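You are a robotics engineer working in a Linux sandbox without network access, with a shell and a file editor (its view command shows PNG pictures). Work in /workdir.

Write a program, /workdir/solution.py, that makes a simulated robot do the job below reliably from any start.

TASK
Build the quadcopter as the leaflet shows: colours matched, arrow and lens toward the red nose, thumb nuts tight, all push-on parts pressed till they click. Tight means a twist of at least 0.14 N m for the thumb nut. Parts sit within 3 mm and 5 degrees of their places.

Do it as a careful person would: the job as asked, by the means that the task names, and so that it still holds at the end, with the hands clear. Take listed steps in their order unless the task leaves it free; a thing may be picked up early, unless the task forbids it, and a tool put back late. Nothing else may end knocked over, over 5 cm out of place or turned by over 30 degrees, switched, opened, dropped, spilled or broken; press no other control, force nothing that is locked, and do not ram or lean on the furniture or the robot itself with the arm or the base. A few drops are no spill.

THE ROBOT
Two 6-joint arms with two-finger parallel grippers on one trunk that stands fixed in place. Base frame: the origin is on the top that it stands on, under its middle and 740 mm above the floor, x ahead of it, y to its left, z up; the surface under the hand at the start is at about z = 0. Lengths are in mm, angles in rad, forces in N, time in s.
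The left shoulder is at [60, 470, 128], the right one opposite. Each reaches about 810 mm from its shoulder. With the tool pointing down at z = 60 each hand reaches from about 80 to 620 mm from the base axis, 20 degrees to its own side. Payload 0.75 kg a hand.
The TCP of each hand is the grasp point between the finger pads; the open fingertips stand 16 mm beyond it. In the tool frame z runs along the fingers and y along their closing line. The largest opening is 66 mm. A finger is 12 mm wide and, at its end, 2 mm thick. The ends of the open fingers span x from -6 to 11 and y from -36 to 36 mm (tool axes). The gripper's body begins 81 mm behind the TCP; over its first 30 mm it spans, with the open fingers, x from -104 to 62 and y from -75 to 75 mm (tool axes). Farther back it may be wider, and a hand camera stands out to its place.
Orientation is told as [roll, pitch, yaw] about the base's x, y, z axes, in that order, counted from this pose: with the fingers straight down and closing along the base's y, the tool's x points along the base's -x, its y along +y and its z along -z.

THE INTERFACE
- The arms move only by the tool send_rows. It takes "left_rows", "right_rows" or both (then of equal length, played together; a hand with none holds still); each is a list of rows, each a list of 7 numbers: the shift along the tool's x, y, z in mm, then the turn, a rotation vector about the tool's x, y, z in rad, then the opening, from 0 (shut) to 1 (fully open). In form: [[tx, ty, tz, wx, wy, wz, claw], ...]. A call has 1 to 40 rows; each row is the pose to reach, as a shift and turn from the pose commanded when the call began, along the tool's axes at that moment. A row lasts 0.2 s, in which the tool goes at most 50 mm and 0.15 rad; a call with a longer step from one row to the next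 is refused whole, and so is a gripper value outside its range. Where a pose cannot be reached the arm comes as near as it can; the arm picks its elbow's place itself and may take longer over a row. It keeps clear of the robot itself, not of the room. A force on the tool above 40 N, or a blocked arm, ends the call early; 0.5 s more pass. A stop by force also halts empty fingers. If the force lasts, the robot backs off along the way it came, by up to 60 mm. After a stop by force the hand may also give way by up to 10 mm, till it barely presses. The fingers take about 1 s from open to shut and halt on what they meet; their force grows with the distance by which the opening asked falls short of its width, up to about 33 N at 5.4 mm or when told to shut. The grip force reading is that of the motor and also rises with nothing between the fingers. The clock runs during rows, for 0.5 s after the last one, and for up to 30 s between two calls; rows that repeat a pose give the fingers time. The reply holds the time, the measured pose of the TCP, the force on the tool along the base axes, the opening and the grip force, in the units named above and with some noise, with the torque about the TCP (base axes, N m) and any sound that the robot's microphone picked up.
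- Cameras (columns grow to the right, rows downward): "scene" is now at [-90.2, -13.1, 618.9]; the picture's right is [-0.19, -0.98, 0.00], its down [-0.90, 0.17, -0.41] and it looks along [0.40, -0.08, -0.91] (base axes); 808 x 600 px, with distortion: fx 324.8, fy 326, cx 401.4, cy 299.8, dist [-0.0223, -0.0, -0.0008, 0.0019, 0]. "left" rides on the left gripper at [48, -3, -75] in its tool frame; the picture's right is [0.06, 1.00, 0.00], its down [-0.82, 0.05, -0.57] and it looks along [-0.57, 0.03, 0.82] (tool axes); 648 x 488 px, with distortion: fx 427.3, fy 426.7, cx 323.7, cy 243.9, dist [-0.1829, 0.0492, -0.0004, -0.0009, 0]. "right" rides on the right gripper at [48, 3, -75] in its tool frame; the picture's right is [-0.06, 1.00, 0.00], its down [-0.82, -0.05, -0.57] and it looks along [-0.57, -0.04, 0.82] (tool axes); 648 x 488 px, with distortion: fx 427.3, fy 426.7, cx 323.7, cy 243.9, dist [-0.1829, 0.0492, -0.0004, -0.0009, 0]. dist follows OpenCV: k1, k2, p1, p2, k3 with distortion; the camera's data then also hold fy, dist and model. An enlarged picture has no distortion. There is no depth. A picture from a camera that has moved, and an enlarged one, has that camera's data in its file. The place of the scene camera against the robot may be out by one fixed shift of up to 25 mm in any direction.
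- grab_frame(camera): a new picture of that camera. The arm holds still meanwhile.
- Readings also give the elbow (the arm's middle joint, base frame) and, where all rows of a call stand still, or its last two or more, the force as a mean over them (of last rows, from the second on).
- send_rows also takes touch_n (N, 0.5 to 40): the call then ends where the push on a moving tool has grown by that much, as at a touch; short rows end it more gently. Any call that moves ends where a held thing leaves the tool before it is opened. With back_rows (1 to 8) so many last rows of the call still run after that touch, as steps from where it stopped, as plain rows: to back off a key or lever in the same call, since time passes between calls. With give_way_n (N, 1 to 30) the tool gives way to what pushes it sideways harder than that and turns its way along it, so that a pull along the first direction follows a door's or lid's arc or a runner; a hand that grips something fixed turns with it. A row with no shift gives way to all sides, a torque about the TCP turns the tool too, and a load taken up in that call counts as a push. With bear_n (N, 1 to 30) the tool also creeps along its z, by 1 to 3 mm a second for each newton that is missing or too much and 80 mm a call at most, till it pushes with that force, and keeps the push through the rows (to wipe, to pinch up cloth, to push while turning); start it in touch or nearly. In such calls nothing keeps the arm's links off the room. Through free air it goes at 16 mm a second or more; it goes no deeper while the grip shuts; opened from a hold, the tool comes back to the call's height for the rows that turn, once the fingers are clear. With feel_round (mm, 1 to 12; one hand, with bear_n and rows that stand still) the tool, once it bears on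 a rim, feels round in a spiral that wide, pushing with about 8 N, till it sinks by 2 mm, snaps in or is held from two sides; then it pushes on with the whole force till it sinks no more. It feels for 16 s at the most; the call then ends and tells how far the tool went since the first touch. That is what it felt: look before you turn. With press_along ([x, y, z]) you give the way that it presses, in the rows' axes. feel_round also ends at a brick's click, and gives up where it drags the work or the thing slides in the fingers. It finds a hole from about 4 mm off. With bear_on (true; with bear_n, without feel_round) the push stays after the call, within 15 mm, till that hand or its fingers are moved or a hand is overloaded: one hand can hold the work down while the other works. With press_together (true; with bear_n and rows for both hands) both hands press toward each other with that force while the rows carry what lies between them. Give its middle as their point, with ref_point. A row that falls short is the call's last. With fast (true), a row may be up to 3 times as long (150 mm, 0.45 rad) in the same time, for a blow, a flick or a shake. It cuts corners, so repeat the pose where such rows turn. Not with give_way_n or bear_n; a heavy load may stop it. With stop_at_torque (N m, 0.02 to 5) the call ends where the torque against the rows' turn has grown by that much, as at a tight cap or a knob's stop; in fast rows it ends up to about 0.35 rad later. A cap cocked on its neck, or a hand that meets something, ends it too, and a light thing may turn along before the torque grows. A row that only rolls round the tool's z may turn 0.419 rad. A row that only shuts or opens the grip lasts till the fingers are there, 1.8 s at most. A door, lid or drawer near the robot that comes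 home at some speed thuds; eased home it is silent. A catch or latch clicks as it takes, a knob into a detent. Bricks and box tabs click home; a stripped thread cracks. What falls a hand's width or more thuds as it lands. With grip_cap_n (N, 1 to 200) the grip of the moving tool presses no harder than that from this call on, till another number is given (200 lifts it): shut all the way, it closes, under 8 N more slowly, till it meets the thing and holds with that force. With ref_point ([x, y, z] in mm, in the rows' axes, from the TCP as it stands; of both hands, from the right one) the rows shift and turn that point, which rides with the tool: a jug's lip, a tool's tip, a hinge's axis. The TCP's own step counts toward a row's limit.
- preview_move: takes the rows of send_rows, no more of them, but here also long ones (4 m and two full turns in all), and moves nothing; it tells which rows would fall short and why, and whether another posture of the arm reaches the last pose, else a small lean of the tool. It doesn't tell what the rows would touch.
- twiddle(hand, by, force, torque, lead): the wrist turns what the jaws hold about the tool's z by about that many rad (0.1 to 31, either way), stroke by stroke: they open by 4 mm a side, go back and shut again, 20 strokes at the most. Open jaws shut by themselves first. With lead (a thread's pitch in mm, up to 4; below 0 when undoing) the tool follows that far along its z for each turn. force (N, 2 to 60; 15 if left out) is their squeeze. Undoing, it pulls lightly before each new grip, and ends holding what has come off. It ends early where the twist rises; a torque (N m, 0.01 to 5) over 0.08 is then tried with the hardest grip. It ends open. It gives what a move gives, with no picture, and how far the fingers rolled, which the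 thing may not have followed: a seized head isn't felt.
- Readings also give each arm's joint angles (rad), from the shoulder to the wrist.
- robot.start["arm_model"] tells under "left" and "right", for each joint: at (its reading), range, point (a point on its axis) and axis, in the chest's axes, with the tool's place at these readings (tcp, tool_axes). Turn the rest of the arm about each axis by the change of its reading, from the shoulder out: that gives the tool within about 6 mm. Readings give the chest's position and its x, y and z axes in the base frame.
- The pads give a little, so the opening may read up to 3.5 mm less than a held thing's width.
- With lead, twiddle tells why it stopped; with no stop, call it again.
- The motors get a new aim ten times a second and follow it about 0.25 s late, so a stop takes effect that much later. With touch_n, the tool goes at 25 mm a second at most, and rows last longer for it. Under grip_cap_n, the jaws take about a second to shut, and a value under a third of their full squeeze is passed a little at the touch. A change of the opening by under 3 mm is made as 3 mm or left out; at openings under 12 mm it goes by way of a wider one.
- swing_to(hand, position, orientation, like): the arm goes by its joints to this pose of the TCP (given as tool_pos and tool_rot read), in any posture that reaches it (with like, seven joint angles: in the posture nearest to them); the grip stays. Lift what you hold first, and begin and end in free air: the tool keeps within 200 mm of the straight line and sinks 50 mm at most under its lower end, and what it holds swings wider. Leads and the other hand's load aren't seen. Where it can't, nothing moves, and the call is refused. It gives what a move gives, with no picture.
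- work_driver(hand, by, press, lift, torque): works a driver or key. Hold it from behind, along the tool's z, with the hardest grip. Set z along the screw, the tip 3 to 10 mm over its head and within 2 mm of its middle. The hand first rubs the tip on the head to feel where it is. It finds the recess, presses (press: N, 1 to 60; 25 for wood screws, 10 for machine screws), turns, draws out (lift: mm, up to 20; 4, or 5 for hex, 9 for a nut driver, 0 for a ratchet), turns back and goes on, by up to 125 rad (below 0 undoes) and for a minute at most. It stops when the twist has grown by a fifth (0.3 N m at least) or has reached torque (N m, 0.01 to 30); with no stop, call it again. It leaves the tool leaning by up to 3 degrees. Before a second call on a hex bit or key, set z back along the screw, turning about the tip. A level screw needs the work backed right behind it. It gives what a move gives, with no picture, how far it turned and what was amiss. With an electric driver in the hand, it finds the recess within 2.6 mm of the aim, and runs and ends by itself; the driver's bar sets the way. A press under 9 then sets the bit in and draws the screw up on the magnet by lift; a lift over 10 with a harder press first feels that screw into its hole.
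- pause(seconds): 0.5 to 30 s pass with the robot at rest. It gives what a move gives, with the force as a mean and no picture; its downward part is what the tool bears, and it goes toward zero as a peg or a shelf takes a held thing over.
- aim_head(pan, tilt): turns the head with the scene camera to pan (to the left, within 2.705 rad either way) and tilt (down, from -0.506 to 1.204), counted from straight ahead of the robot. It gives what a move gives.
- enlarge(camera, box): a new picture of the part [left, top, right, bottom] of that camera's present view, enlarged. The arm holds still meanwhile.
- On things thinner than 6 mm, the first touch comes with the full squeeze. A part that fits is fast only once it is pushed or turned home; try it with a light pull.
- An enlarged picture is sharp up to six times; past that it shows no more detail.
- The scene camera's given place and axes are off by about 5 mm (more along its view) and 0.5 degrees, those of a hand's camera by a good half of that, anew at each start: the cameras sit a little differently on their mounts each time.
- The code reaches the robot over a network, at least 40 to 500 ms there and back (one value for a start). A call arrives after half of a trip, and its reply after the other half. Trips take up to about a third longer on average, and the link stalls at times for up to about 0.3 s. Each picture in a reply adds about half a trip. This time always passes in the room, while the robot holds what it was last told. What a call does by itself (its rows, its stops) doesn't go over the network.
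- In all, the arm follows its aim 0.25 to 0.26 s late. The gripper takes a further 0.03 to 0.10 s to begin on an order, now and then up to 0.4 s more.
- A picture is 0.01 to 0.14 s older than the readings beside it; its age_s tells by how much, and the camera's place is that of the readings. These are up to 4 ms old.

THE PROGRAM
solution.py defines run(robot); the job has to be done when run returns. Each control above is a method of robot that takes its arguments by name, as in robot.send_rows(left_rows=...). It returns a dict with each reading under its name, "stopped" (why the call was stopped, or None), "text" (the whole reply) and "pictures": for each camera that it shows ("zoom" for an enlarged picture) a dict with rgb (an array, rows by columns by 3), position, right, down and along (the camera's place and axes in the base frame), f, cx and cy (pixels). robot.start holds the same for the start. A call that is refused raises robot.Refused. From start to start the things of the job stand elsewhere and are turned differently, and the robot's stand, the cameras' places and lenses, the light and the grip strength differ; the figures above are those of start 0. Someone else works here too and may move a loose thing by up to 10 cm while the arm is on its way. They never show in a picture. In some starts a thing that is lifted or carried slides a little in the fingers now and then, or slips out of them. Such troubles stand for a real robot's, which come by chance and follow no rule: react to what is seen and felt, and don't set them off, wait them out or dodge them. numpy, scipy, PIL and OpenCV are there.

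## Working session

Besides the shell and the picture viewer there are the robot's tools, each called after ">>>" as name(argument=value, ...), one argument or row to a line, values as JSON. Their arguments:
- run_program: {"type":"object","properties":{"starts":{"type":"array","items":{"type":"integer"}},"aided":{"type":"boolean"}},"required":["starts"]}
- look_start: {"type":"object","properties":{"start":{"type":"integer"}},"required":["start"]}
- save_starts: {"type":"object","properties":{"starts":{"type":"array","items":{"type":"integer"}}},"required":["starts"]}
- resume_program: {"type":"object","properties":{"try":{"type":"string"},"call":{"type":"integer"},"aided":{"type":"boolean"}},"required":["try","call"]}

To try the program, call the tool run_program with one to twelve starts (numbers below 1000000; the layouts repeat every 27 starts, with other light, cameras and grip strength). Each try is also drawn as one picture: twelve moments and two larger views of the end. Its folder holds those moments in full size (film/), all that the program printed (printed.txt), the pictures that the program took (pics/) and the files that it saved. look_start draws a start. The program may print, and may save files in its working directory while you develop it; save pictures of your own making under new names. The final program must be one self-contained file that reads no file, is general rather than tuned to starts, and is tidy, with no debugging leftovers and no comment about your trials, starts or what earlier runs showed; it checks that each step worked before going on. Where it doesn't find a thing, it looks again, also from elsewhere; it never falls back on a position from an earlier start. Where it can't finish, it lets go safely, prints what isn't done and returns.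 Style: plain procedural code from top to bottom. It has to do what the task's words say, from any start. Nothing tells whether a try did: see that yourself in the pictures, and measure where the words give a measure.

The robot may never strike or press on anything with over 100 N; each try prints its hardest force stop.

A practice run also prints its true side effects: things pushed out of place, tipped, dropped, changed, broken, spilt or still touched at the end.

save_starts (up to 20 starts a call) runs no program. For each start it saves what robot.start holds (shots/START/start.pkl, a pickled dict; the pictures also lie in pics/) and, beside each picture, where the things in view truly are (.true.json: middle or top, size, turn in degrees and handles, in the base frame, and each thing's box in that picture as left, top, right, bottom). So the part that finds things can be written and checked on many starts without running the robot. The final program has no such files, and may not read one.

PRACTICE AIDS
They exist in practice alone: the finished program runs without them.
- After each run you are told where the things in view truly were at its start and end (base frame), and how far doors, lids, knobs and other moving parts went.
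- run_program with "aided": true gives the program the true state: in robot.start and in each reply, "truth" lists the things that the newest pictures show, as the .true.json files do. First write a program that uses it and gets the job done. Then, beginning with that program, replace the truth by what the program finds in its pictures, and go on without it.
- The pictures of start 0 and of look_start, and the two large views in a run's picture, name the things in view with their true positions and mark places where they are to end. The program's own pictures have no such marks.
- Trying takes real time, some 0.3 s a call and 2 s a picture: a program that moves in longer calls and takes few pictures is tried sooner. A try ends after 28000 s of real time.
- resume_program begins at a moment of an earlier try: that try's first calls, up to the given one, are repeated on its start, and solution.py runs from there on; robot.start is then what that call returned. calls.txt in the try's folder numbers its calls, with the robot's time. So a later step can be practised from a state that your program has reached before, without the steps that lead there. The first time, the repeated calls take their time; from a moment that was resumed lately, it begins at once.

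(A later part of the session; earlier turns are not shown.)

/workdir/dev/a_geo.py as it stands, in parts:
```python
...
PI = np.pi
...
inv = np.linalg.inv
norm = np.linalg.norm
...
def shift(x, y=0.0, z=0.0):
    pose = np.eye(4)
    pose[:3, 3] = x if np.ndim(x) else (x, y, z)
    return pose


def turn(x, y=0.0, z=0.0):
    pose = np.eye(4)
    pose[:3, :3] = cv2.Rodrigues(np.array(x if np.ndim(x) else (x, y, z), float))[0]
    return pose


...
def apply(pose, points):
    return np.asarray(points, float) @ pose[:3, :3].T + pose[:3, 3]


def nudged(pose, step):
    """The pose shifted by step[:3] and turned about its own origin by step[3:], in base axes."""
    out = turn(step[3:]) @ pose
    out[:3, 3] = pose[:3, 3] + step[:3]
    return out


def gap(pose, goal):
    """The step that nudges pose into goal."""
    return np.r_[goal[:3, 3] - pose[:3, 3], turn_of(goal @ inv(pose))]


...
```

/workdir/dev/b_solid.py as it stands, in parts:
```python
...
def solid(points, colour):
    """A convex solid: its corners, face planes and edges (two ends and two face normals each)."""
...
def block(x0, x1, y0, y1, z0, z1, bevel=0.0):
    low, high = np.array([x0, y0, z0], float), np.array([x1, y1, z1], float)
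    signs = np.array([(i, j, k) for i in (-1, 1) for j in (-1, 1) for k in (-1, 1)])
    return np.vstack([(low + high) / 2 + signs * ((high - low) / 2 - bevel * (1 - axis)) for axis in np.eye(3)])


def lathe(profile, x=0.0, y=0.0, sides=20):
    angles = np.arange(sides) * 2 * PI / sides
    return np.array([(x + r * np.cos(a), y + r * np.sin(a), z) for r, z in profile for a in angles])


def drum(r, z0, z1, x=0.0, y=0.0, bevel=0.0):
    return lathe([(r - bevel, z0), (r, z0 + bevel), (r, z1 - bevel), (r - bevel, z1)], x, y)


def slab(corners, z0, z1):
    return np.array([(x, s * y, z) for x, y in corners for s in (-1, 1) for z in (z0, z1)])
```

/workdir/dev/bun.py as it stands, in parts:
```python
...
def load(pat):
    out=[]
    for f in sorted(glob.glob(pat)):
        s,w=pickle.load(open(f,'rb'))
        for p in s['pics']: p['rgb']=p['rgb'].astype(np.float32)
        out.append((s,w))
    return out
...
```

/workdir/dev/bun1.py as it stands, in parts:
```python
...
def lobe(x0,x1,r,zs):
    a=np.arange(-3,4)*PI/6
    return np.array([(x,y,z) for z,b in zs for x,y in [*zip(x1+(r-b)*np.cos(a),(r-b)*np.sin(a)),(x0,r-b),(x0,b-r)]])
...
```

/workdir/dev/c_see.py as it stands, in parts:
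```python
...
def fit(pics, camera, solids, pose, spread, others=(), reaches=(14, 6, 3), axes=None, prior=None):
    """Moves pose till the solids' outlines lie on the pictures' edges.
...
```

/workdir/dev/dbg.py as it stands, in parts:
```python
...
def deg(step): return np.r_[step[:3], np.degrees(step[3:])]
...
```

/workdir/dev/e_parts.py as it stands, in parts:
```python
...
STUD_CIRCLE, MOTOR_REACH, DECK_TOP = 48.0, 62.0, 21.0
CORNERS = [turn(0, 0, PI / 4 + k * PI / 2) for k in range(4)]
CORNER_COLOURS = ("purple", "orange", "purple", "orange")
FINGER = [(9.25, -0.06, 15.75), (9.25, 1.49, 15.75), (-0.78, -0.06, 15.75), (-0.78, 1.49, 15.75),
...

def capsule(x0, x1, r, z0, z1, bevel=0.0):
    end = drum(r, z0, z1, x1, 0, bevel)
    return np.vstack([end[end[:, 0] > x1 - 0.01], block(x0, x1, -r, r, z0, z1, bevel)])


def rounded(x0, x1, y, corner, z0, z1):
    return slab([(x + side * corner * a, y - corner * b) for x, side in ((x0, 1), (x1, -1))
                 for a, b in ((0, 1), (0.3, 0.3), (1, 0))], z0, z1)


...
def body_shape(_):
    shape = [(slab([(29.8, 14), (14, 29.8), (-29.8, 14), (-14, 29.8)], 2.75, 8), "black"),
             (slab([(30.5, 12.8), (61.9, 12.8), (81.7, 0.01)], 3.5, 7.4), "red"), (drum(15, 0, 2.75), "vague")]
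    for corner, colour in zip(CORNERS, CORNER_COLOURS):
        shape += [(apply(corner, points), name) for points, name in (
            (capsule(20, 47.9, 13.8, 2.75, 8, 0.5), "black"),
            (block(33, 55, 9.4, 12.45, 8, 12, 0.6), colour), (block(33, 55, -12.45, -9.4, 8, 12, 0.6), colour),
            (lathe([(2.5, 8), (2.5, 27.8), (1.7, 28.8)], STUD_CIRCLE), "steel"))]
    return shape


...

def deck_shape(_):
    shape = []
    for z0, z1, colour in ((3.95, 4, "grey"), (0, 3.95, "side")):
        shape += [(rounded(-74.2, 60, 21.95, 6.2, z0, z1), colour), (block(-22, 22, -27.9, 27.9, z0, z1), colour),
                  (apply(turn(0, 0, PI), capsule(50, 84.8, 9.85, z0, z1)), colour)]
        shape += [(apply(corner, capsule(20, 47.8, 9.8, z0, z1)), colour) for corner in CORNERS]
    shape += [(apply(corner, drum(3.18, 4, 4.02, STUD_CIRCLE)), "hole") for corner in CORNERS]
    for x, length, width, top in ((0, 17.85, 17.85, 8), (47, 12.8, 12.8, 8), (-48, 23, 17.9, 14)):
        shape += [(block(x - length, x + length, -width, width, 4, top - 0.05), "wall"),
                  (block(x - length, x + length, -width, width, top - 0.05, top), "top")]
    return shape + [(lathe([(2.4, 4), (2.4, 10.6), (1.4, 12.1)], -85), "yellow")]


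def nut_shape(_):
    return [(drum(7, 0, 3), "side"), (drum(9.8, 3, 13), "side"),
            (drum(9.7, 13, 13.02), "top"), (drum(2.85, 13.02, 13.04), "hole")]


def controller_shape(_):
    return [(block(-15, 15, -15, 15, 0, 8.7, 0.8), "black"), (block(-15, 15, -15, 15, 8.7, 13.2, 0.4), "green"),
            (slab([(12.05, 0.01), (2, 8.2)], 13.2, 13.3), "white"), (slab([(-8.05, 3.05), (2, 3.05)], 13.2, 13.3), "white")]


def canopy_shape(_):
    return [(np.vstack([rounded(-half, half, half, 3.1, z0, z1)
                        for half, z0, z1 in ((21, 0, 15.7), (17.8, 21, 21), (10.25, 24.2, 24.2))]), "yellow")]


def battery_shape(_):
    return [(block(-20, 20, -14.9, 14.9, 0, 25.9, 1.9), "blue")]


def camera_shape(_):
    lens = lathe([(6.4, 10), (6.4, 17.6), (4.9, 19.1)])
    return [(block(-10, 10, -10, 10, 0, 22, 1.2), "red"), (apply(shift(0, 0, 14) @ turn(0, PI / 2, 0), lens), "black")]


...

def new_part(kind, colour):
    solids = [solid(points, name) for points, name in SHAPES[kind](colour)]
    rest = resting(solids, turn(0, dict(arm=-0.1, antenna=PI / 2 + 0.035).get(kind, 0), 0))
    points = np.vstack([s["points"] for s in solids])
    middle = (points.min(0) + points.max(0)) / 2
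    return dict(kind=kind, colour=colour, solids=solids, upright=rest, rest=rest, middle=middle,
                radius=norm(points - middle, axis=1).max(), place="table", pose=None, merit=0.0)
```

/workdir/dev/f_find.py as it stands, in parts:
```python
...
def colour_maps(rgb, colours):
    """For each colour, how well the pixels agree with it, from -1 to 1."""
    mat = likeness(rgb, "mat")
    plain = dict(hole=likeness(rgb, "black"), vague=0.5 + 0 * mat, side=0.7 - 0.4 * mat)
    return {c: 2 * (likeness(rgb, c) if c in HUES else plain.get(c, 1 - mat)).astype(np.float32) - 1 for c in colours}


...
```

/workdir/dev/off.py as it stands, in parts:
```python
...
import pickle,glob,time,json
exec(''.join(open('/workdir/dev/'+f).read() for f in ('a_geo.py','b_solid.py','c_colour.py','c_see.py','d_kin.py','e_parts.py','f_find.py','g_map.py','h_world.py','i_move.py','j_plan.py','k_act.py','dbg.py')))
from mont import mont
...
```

View /tmp/m1.png

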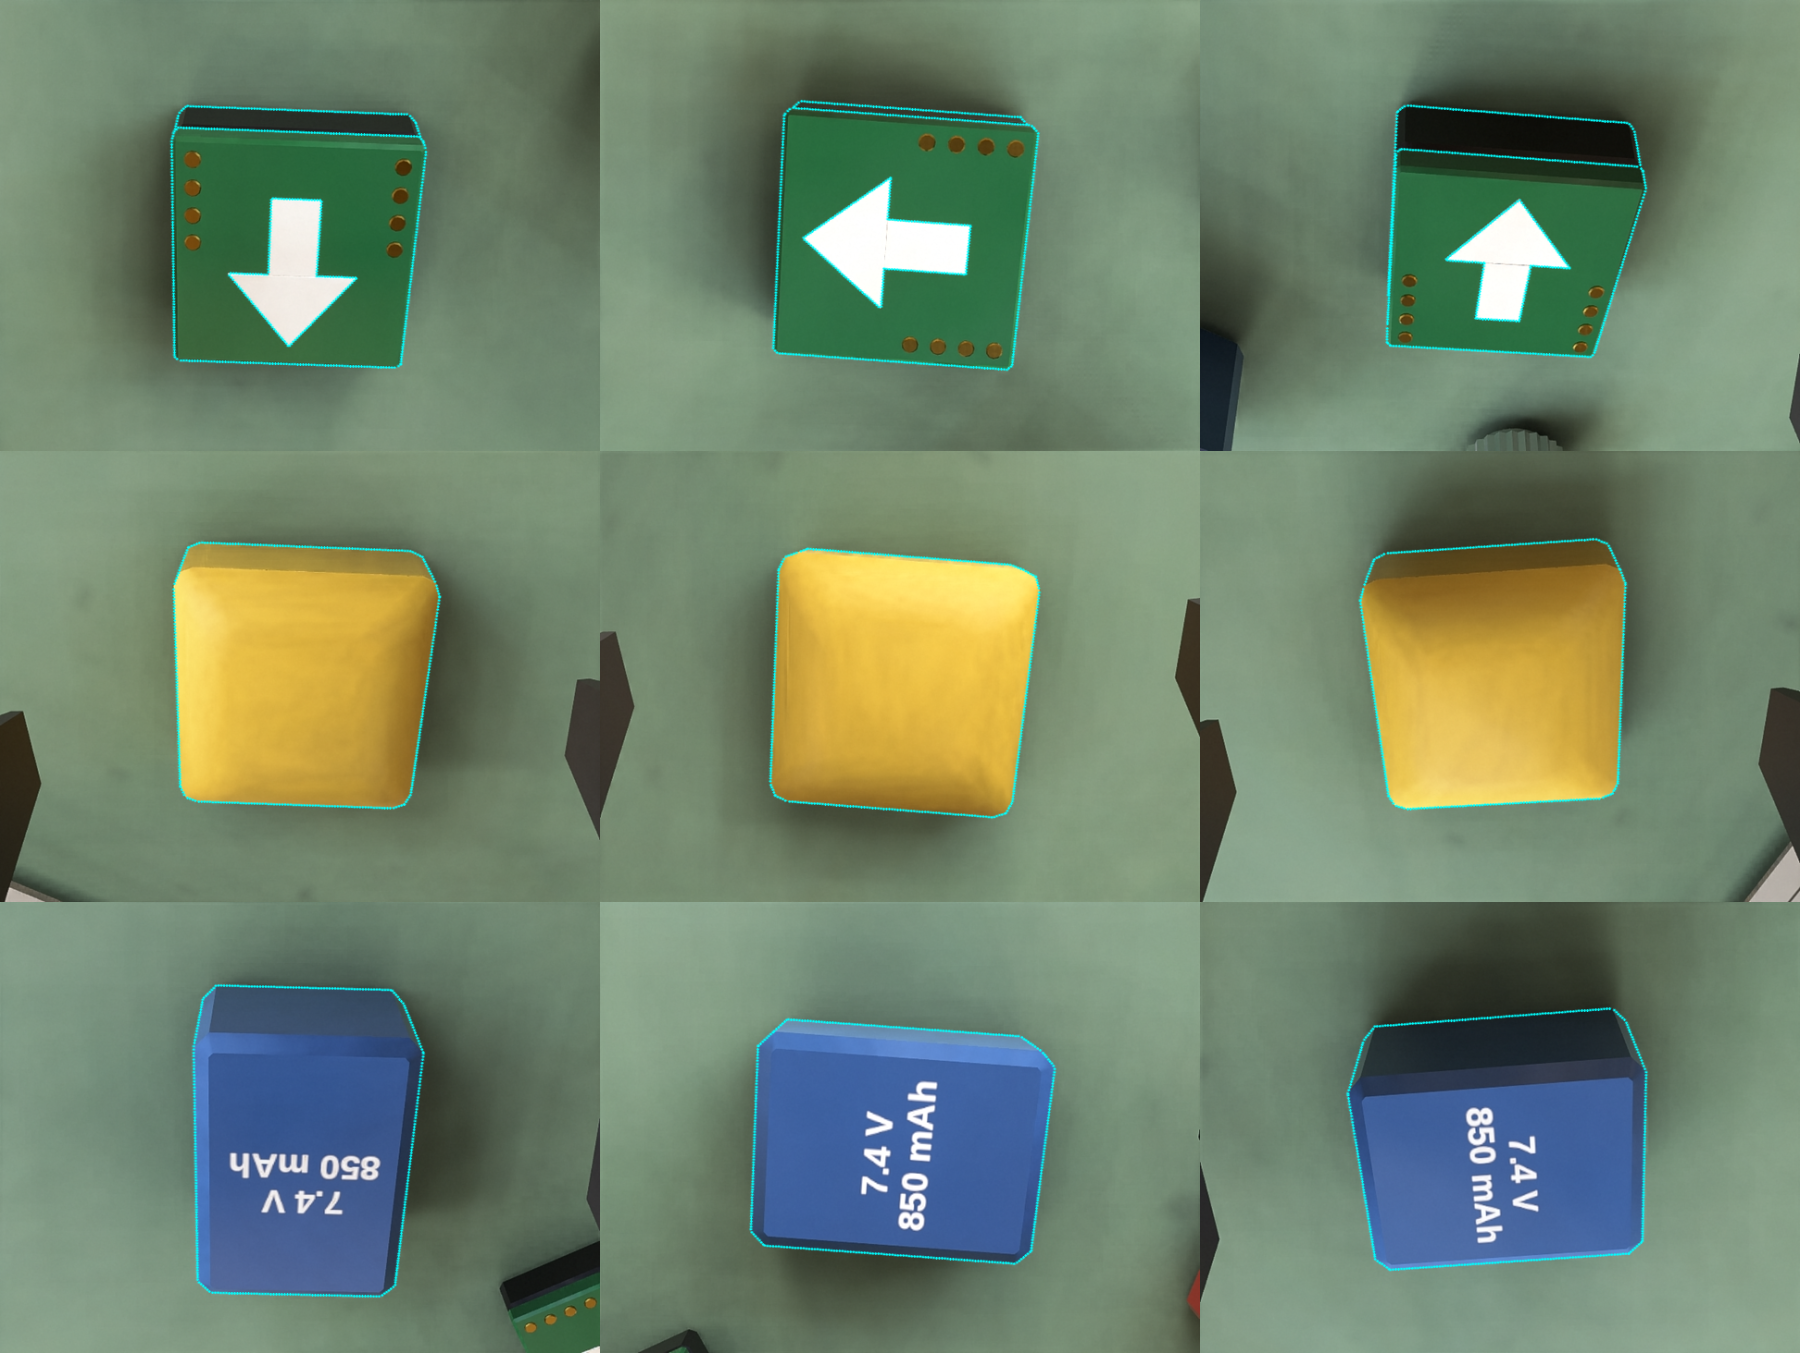

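View /tmp/m.png

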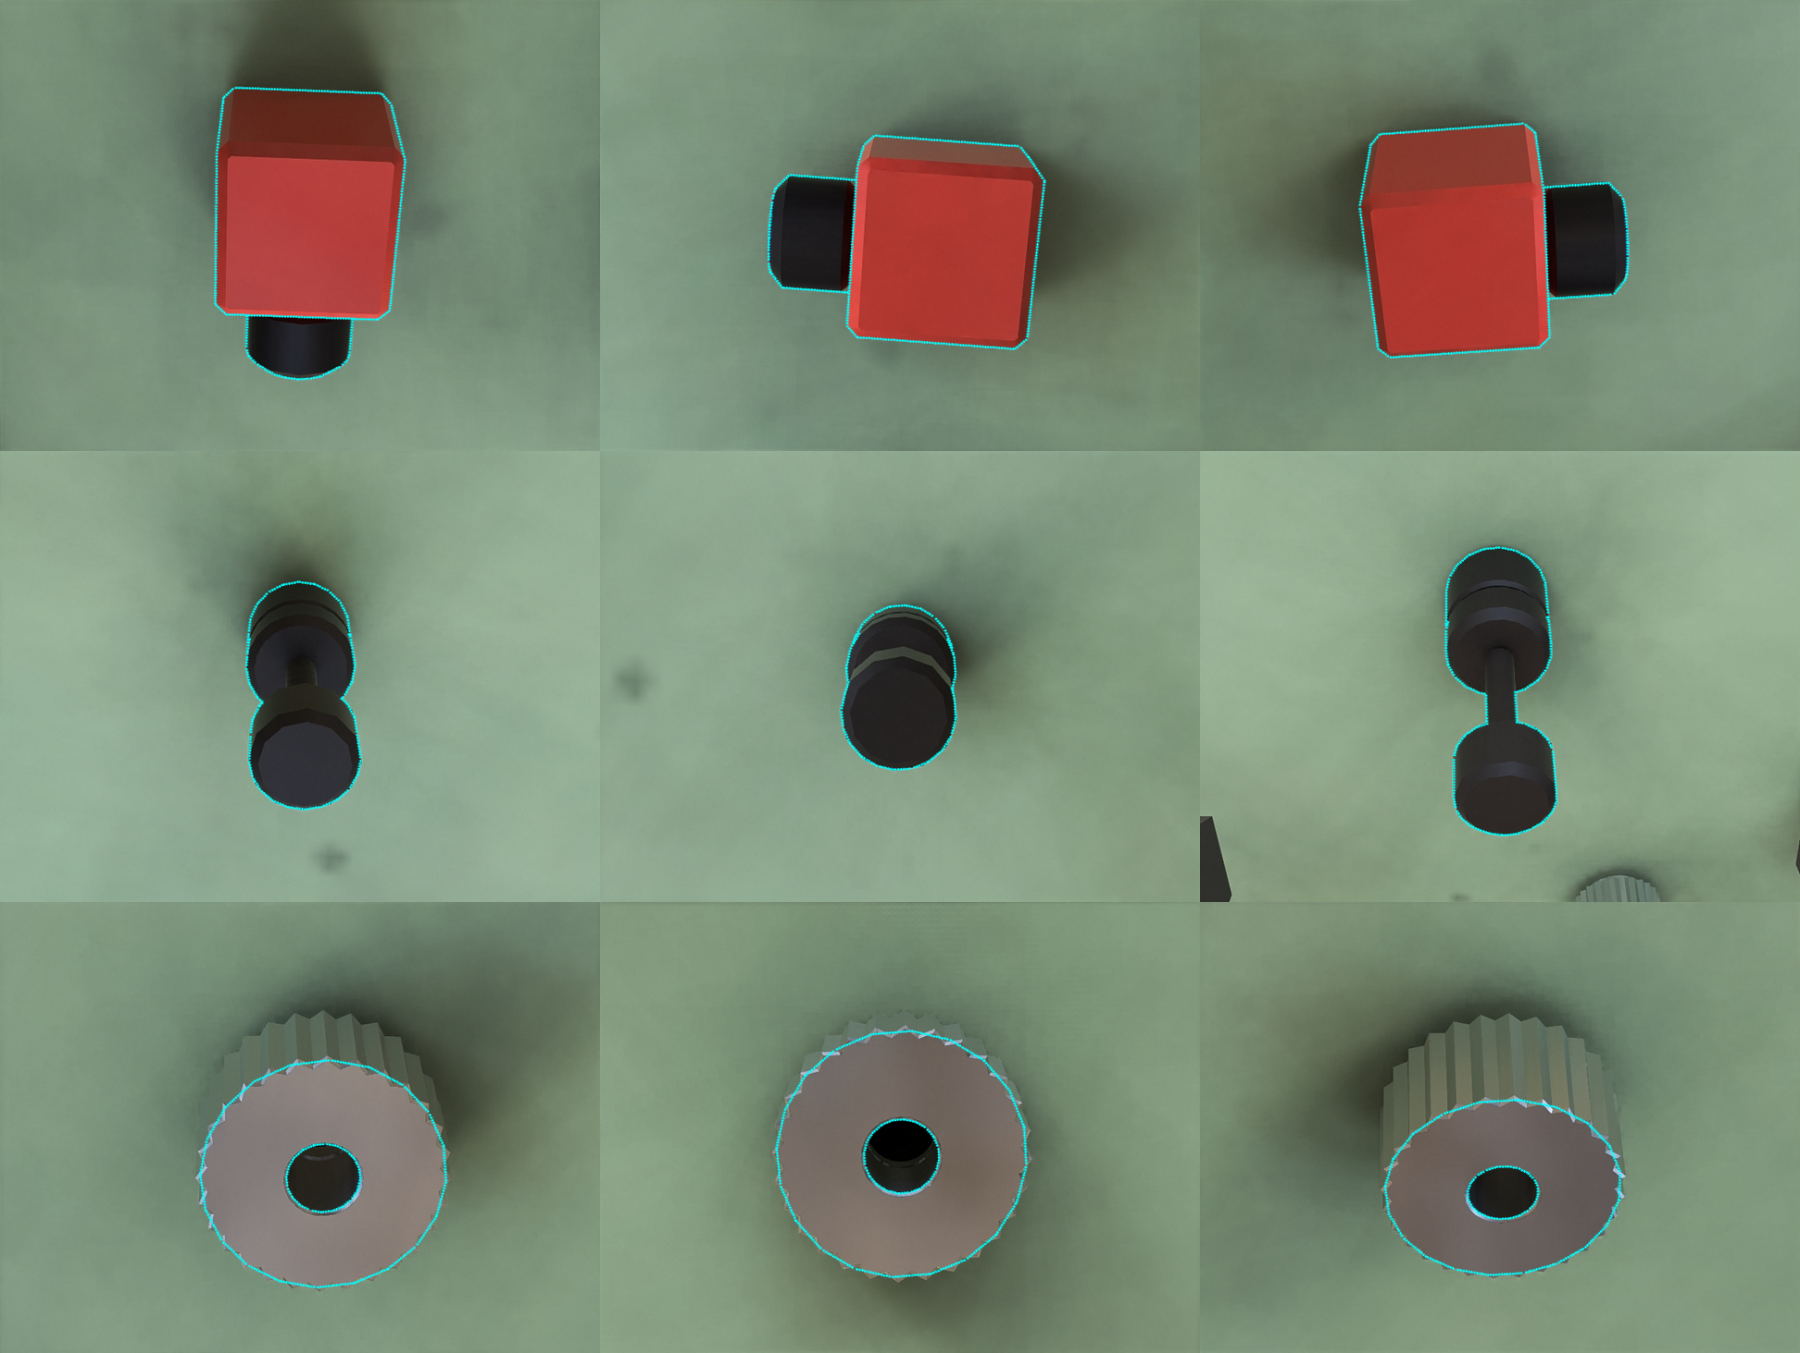

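```bash
cd /workdir/runs; grep -c "heard" 033*/dbg.txt; grep heard 033*/dbg.txt | cut -c1-130; grep -h heard 03[0-2]*/dbg.txt 02*/dbg.txt | sed 's/.*heard/heard/' | cut -c1-60 | sort | uniq -c; grep CHECKPOINT 033*/dbg.txt | tail -2; grep CHECKPOINT 032*/dbg.txt; grep -E "twist" 032*/dbg.txt | awk '{printf "%s:%s ", $3, $5}' | cut -c1-1500; echo; grep -E "twist" 032*/dbg.txt | tail -22 | cut -c1-80
```

```text
6
[858] send_rows TEXT None ['heard: snap']
[1004] send_rows TEXT None ['heard: snap']
[1061] send_rows TEXT None ['heard: snap']
[1113] send_rows TEXT None ['heard: snap']
[1214] send_rows TEXT None ['heard: snap']
[1267] send_rows TEXT None ['heard: snap', 'stops so far: 1, the hardest at 40 N']
[1253] CHECKPOINT mouth cpu 14 real 680
[1275] CHECKPOINT done cpu 15 real 706
[461] CHECKPOINT mouth cpu 2 real 19
[581] CHECKPOINT done cpu 4 real 168
[609] CHECKPOINT mouth cpu 5 real 185
[821] CHECKPOINT done cpu 8 real 454
[845] CHECKPOINT mouth cpu 9 real 472
0:0.0 1:0.0 2:0.0 3:0.0 4:0.0 0.07:-2.55 0.07:-2.24 0.02:-1.94 0.04:-1.64 0.1:-1.35 0.04:-1.04 0.11:-0.75 0.06:-0.45 0.08:-0.15 0.11:0.14 0.05:0.45 0.04:0.74 0.08:1.04 0.12:1.33 0.08:1.64 0.03:1.94 0.09:2.24 0.01:2.55 0.09:2.84 5:0.0 0.06:-2.55 0.03:-2.25 0.01:-1.94 0.03:-1.64 0.11:-1.35 0.04:-1.05 0.03:-0.75 0.02:-0.45 0.11:-0.16 0.02:0.15 0.02:0.45 0.08:0.74 0.13:1.03 0.17:1.32 0.27:1.42 0.29:1.52 6:0.28 0:0.0 1:0.0 2:0.0 3:0.0 4:0.0 0.06:-0.59 0.06:-0.29 0.05:0.01 0.1:0.3 0.06:0.6 0.07:0.9 0.11:1.19 0.06:1.5 0.06:1.8 0.03:2.1 0.07:2.4 0.07:2.7 0.04:2.85 5:0.0 0.05:-0.61 0.11:-0.31 0.07:-0.02 0.08:0.29 0.08:0.58 0.06:0.88 0.04:1.18 0.07:1.48 0.09:1.78 0.09:2.08 0.03:2.38 0.07:2.68 0.07:2.85 6:0.0 0.02:-0.58 0.06:-0.29 0.03:0.01 0.03:0.31 0.04:0.61 0.05:0.91 0.05:1.2 0.01:1.51 -0.02:1.81 -0.0:2.11 -0.04:2.41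 0.02:2.71 0.06:2.85 7:0.0 0.09:-0.6 0.06:-0.3 0.05:-0.01 0.09:0.29 0.09:0.59 0.1:0.88 0.09:1.19 0.1:1.49 0.05:1.79 0.0:2.1 0.04:2.39 0.08:2.69 0.12:2.84 8:0.0 0.1:-0.59 0.06:-0.29 0.08:0.01 0.09:0.3 -0.02:0.61 0.1:0.9 0.07:1.21 0.01:1.51 0.04:1.8 0.05:2.11 0.07:2.4 0.02:2.71 0.01:2.85 9:0.0 0.09:-0.59 0.09:-0.3 0.04:0.0 0.02:0.3 0.07:0.6 0.03:0.9 0.02:1.2 0.01:1.5 0.04:1.8 0.11:2.09 0.17:2.38 0.25:2.48 0.27:2.58 0.33:2.67 10:0.3 0:0.0 1:0.0 step_to(w,:point, 

[787]     twist 0.07 j6 2.4 tip z 6.93
[788]     twist 0.02 j6 2.71 tip z 6.73
[789]     twist 0.01 j6 2.85 tip z 7.03
[789] stroke 9 twist 0.0
[801]     twist 0.09 j6 -0.59 tip z 7.29
[802]     twist 0.09 j6 -0.3 tip z 7.14
[803]     twist 0.04 j6 0.0 tip z 7.25
[804]     twist 0.02 j6 0.3 tip z 7.1
[805]     twist 0.07 j6 0.6 tip z 7.04
[806]     twist 0.03 j6 0.9 tip z 6.99
[807]     twist 0.02 j6 1.2 tip z 6.94
[808]     twist 0.01 j6 1.5 tip z 7.17
[809]     twist 0.04 j6 1.8 tip z 6.92
[810]     twist 0.11 j6 2.09 tip z 7.15
[811]     twist 0.17 j6 2.38 tip z 6.96
[812]     twist 0.25 j6 2.48 tip z 6.97
[813]     twist 0.27 j6 2.58 tip z 6.96
[814]     twist 0.33 j6 2.67 tip z 6.87
[815] stroke 10 twist 0.3
[889] stroke 0 twist 0.0
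[904] stroke 1 twist 0.0
    miss = step_to(w, hand, point, start + (place - start) * share, twist=twist)
```

```bash
cd /workdir/dev; mkdir -p old; cp [a-l]_*.py old/
python - <<'E'
import re
def sub(f,a,b,n=1):
    s=open(f).read(); assert s.count(a)>=1,(f,a); open(f,'w').write(s.replace(a,b) if n==0 else s.replace(a,b,n))
s=open('e_parts.py').read()
i,j=s.index('def capsule'),s.index('def rounded')
s=s[:i]+'''def lobe(x0, x1, r, z0, z1):
    angles = np.arange(4) * PI / 6
    return slab([(x0, r), *zip(x1 + r * np.cos(angles), r * np.sin(angles))], z0, z1)


'''+s[j:]
s=s.replace('(capsule(20, 47.9, 13.8, 2.75, 8, 0.5), "black")','(lobe(20, STUD_CIRCLE, 14, 3, 7.6), "black")')
i,j=s.index('def deck_shape'),s.index('def controller_shape')
s=s[:i]+'''def deck_shape(_):
    shape = []
    for z0, z1, colour in ((3.6, 3.85, "grey"), (0, 3.6, "side")):
        shape += [(rounded(-74, 60, 22, 6, z0, z1), colour), (block(-22, 22, -28, 28, z0, z1), colour),
                  (lobe(50, 85, 10, z0, z1) * (-1, 1, 1), colour)]
        shape += [(apply(corner, lobe(20, STUD_CIRCLE, 10, z0, z1)), colour) for corner in CORNERS]
    shape += [(apply(corner, drum(3.12, 3.85, 4, STUD_CIRCLE)), "hole") for corner in CORNERS]
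    for kind, length, width, top in (("controller", 17.9, 17.9, 8), ("camera", 12.9, 12.9, 8), ("battery", 22.9, 17.9, 14)):
        for k, (out, half) in enumerate([(length, width - 2.5), (width, length)] * 2):
            wall = shift(TRAYS[kind]) @ turn(0, 0, k * PI / 2)
            shape += [(apply(wall, block(out - 1.5, out, -half, half, 3.85, top - 0.05)), "side"),
                      (apply(wall, block(out - 1.5, out, -half, half, top - 0.05, top)), "top")]
    return shape + [(lathe([(2.5, 3.85), (2.5, 10.6), (1.3, 12.4)], TRAYS["antenna"]), "yellow")]


def nut_shape(_):
    return [(drum(7, 0, 3), "side"), (drum(9.8, 3, 13), "steel"),
            (drum(9.78, 13, 13.02), "top"), (drum(2.95, 13.02, 13.04), "hole")]


'''+s[j:]
s=s.replace('CORNER_COLOURS = (','TRAYS = dict(controller=0.0, canopy=0.0, battery=-50.0, camera=47.0, antenna=-85.0)\nCORNER_COLOURS = (')
s=s.replace('(block(-15, 15, -15, 15, 0, 8.7, 0.8), "black"), (block(-15, 15, -15, 15, 8.7, 13.2, 0.4), "green")','(block(-15, 15, -15, 15, 0, 8.8, 1), "black"), (block(-15, 15, -15, 15, 8.8, 13.2, 0.5), "green")')
s=s.replace('(12.05, 0.01), (2, 8.2)','(12, 0.01), (2, 8.1)').replace('(-8.05, 3.05), (2, 3.05)','(-8, 3), (2, 3)')
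s=s.replace('rounded(-half, half, half, 3.1, z0, z1)','rounded(-half, half, half, 3, z0, z1)').replace('((21, 0, 15.7), (17.8, 21, 21)','((21, 0, 15.5), (17.6, 21, 21)')
s=s.replace('block(-20, 20, -14.9, 14.9, 0, 25.9, 1.9)','block(-20, 20, -15, 15, 0, 26, 2)').replace('(6.4, 17.6), (4.9, 19.1)','(6.4, 17.7), (4.8, 19.2)')
s=s.replace('''    points = np.vstack([s["points"] for s in solids])
    middle = (points.min(0) + points.max(0)) / 2
    return dict(kind=kind, colour=colour, solids=solids, upright=rest, rest=rest, middle=middle,
                radius=norm(points - middle, axis=1).max(), place="table", pose=None, merit=0.0)''','''    return dict(kind=kind, colour=colour, upright=rest, rest=rest, place="table", pose=None, merit=0.0, failed=[],
                **bulk(solids))''')
s=s.replace('def new_part(','''def bulk(solids):
    points = np.vstack([s["points"] for s in solids])
    middle = (points.min(0) + points.max(0)) / 2
    return dict(solids=solids, middle=middle, radius=norm(points - middle, axis=1).max())


def new_part(''')
open('e_parts.py','w').write(s)
sub('f_find.py','side=0.7 - 0.4 * mat)','side=0.7 - 0.4 * mat, steel=0.7 - 0.4 * mat)')
E
cat > t1.py <<'E'
from bun import *
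for s,w in load('../runs/034*/s*_nut.pkl'):
    part=new_part('nut','top'); p0=w['parts'][s['part']]['pose']
    T,q,n,I=fit(s['pics'],s['camera'],part['solids'],p0,[2,2,2,.1,.1,.01],[(s['jaws'],s['tool'])],(8,4,4))
    print('nut',q,deg(gap(p0,T)),deg(np.sqrt(np.diag(inv(I+np.eye(6)*1e-3))))[:5])
for f,(s,w) in zip(sorted(glob.glob('../runs/033*/s*_seat.pkl')),load('../runs/033*/s*_seat.pkl')):
    B=w['body']; NP={k:new_part(k,'grey') for k in ('deck','body','nut')}
    sol=NP['body']['solids']+[solid(apply(p['seat'] if p['kind']!='battery' else shift(-48,0,27)@turn(0,-.19,0),x['points']),x['colour']) for p in w['parts'] if p['place']=='drone' for x in NP.get(p['kind'],p)['solids']]
    h=w['held'][s['hand']]; oth=[(s['jaws'],s['tool']),(h['solids'],s['tool']@h['grip'])]
    out=[]
    for S in (B['solids'],sol):
        t=time.time(); T,q,n,I=fit(s['pics'][:1],s['camera'],S,B['pose'],[4,4,3,.03,.03,.04],oth,(10,5,3)); T2,q2,n,I=fit(s['pics'],s['camera'],S,T,[4,4,3,.03,.03,.04],oth,(6,4),prior=B['pose']); out+=[q,q2]
    bad=[fit(s['pics'][:1],s['camera'],sol,nudged(B['pose'],np.array(d)),[4,4,3,.03,.03,.04],oth,(10,5,3))[1] for d in ([12,0,0,0,0,0],[0,12,0,0,0,0],[0,0,0,0,0,.3])]
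    print(f[-14:-9],h['kind'],np.array(out),'bad',np.array(bad),deg(gap(B['pose'],T2)),round(time.time()-t,1))
E
python t1.py
```

```text
nut 0.5740830602995244 [ 0.65  0.31 -1.45  0.78  0.15  0.06] [0.18 0.12 0.33 0.58 0.43]
nut 0.5809727918145099 [-0.13  0.29 -1.86 -0.57  0.36 -0.02] [0.11 0.12 0.36 0.5  0.52]
nut 0.6238749438781853 [-0.81 -0.04 -0.89  0.56 -0.35 -0.01] [0.27 0.09 0.26 0.4  0.34]
nut 0.5416779137181925 [-0.3  -0.43 -1.05  0.59  1.18  0.01] [0.1  0.19 0.34 0.46 0.48]
nut 0.6002902338944972 [-0.35  0.69 -0.9   0.05 -0.92  0.01] [0.2  0.22 0.28 0.41 0.37]
nut 0.5822275781590395 [ 0.18 -0.43 -1.87 -0.65  0.41  0.03] [0.11 0.13 0.37 0.57 0.51]
s0840 controller [0.6  0.57 0.62 0.61] bad [0.13 0.08 0.03] [ 0.28 -0.24 -0.05 -0.06 -0.12  0.24] 0.3
s0844 controller [0.64 0.58 0.64 0.61] bad [0.18 0.1  0.03] [-0.16 -0.13  0.08  0.04 -0.19  0.  ] 0.4
s0888 canopy [0.54 0.53 0.47 0.47] bad [0.04 0.08 0.04] [-0.59  0.03 -0.51 -0.24  0.38 -0.01] 0.3
s0892 canopy [0.71 0.57 0.47 0.4 ] bad [0.06 0.06 0.02] [-1.03 -0.61  0.59 -0.74  1.05 -0.91] 0.5
s0938 battery [0.35 0.35 0.35 0.35] bad [0.08 0.04 0.02] [ 0.51  1.84 -0.51  2.73 -0.47  0.16] 0.4
s0942 battery [0.33 0.34 0.34 0.33] bad [0.09 0.03 0.03] [-0.07  0.89 -0.58  1.85 -0.08  0.11] 0.5
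s0987 camera [0.41 0.4  0.42 0.42] bad [0.07 0.07 0.05] [ 0.16  0.72 -1.05  0.77  0.61 -0.92] 0.4
s0991 camera [0.32 0.33 0.37 0.35] bad [0.08 0.04 0.02] [ 0.14  0.82  0.9  -0.07  0.01 -0.24] 0.5
s1035 antenna [0.33 0.33 0.32 0.32] bad [0.04 0.04 0.02] [ 0.95  2.81  0.68  2.87  1.04 -0.07] 0.3
s1039 antenna [0.28 0.26 0.22 0.19] bad [0.06 0.03 0.02] [-0.64  1.54  0.3   1.37  0.25 -0.16] 0.4
s1091 propeller [0.33 0.35 0.35 0.33] bad [0.05 0.08 0.03] [-0.06  0.56 -0.92  0.57  0.46 -0.61] 0.3
s1095 propeller [0.68 0.68 0.7  0.69] bad [0.02 0.03 0.  ] [-0.95 -1.75 -4.5  -1.6   2.05 -0.67] 0.2
s1141 propeller [0.4  0.45 0.52 0.54] bad [0.06 0.06 0.03] [-1.68 -1.45 -1.65  0.28 -0.03  2.96] 0.2
s1145 propeller [0.31 0.35 0.76 0.62] bad [0.01 0.03 0.  ] [-2.24 -2.41 -1.46 -1.1  -0.82  1.87] 0.2
s1191 propeller [0.36 0.38 0.37 0.37] bad [0.07 0.05 0.02] [-0.04  0.23 -1.21 -0.25  0.38 -0.15] 0.4
s1195 propeller [0.31 0.31 0.37 0.33] bad [0.12 0.1  0.05] [ 0.17 -0.37  1.17  0.5  -1.41  0.1 ] 0.4
s1243 propeller [0.44 0.44 0.43 0.44] bad [0.04 0.05 0.04] [-0.46  0.09 -0.28 -0.99  0.61 -0.54] 0.4
s1247 propeller [0.35 0.34 0.41 0.4 ] bad [0.3  0.03 0.02] [-0.75 -0.41  0.91  0.17  0.68 -0.25] 0.4
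```

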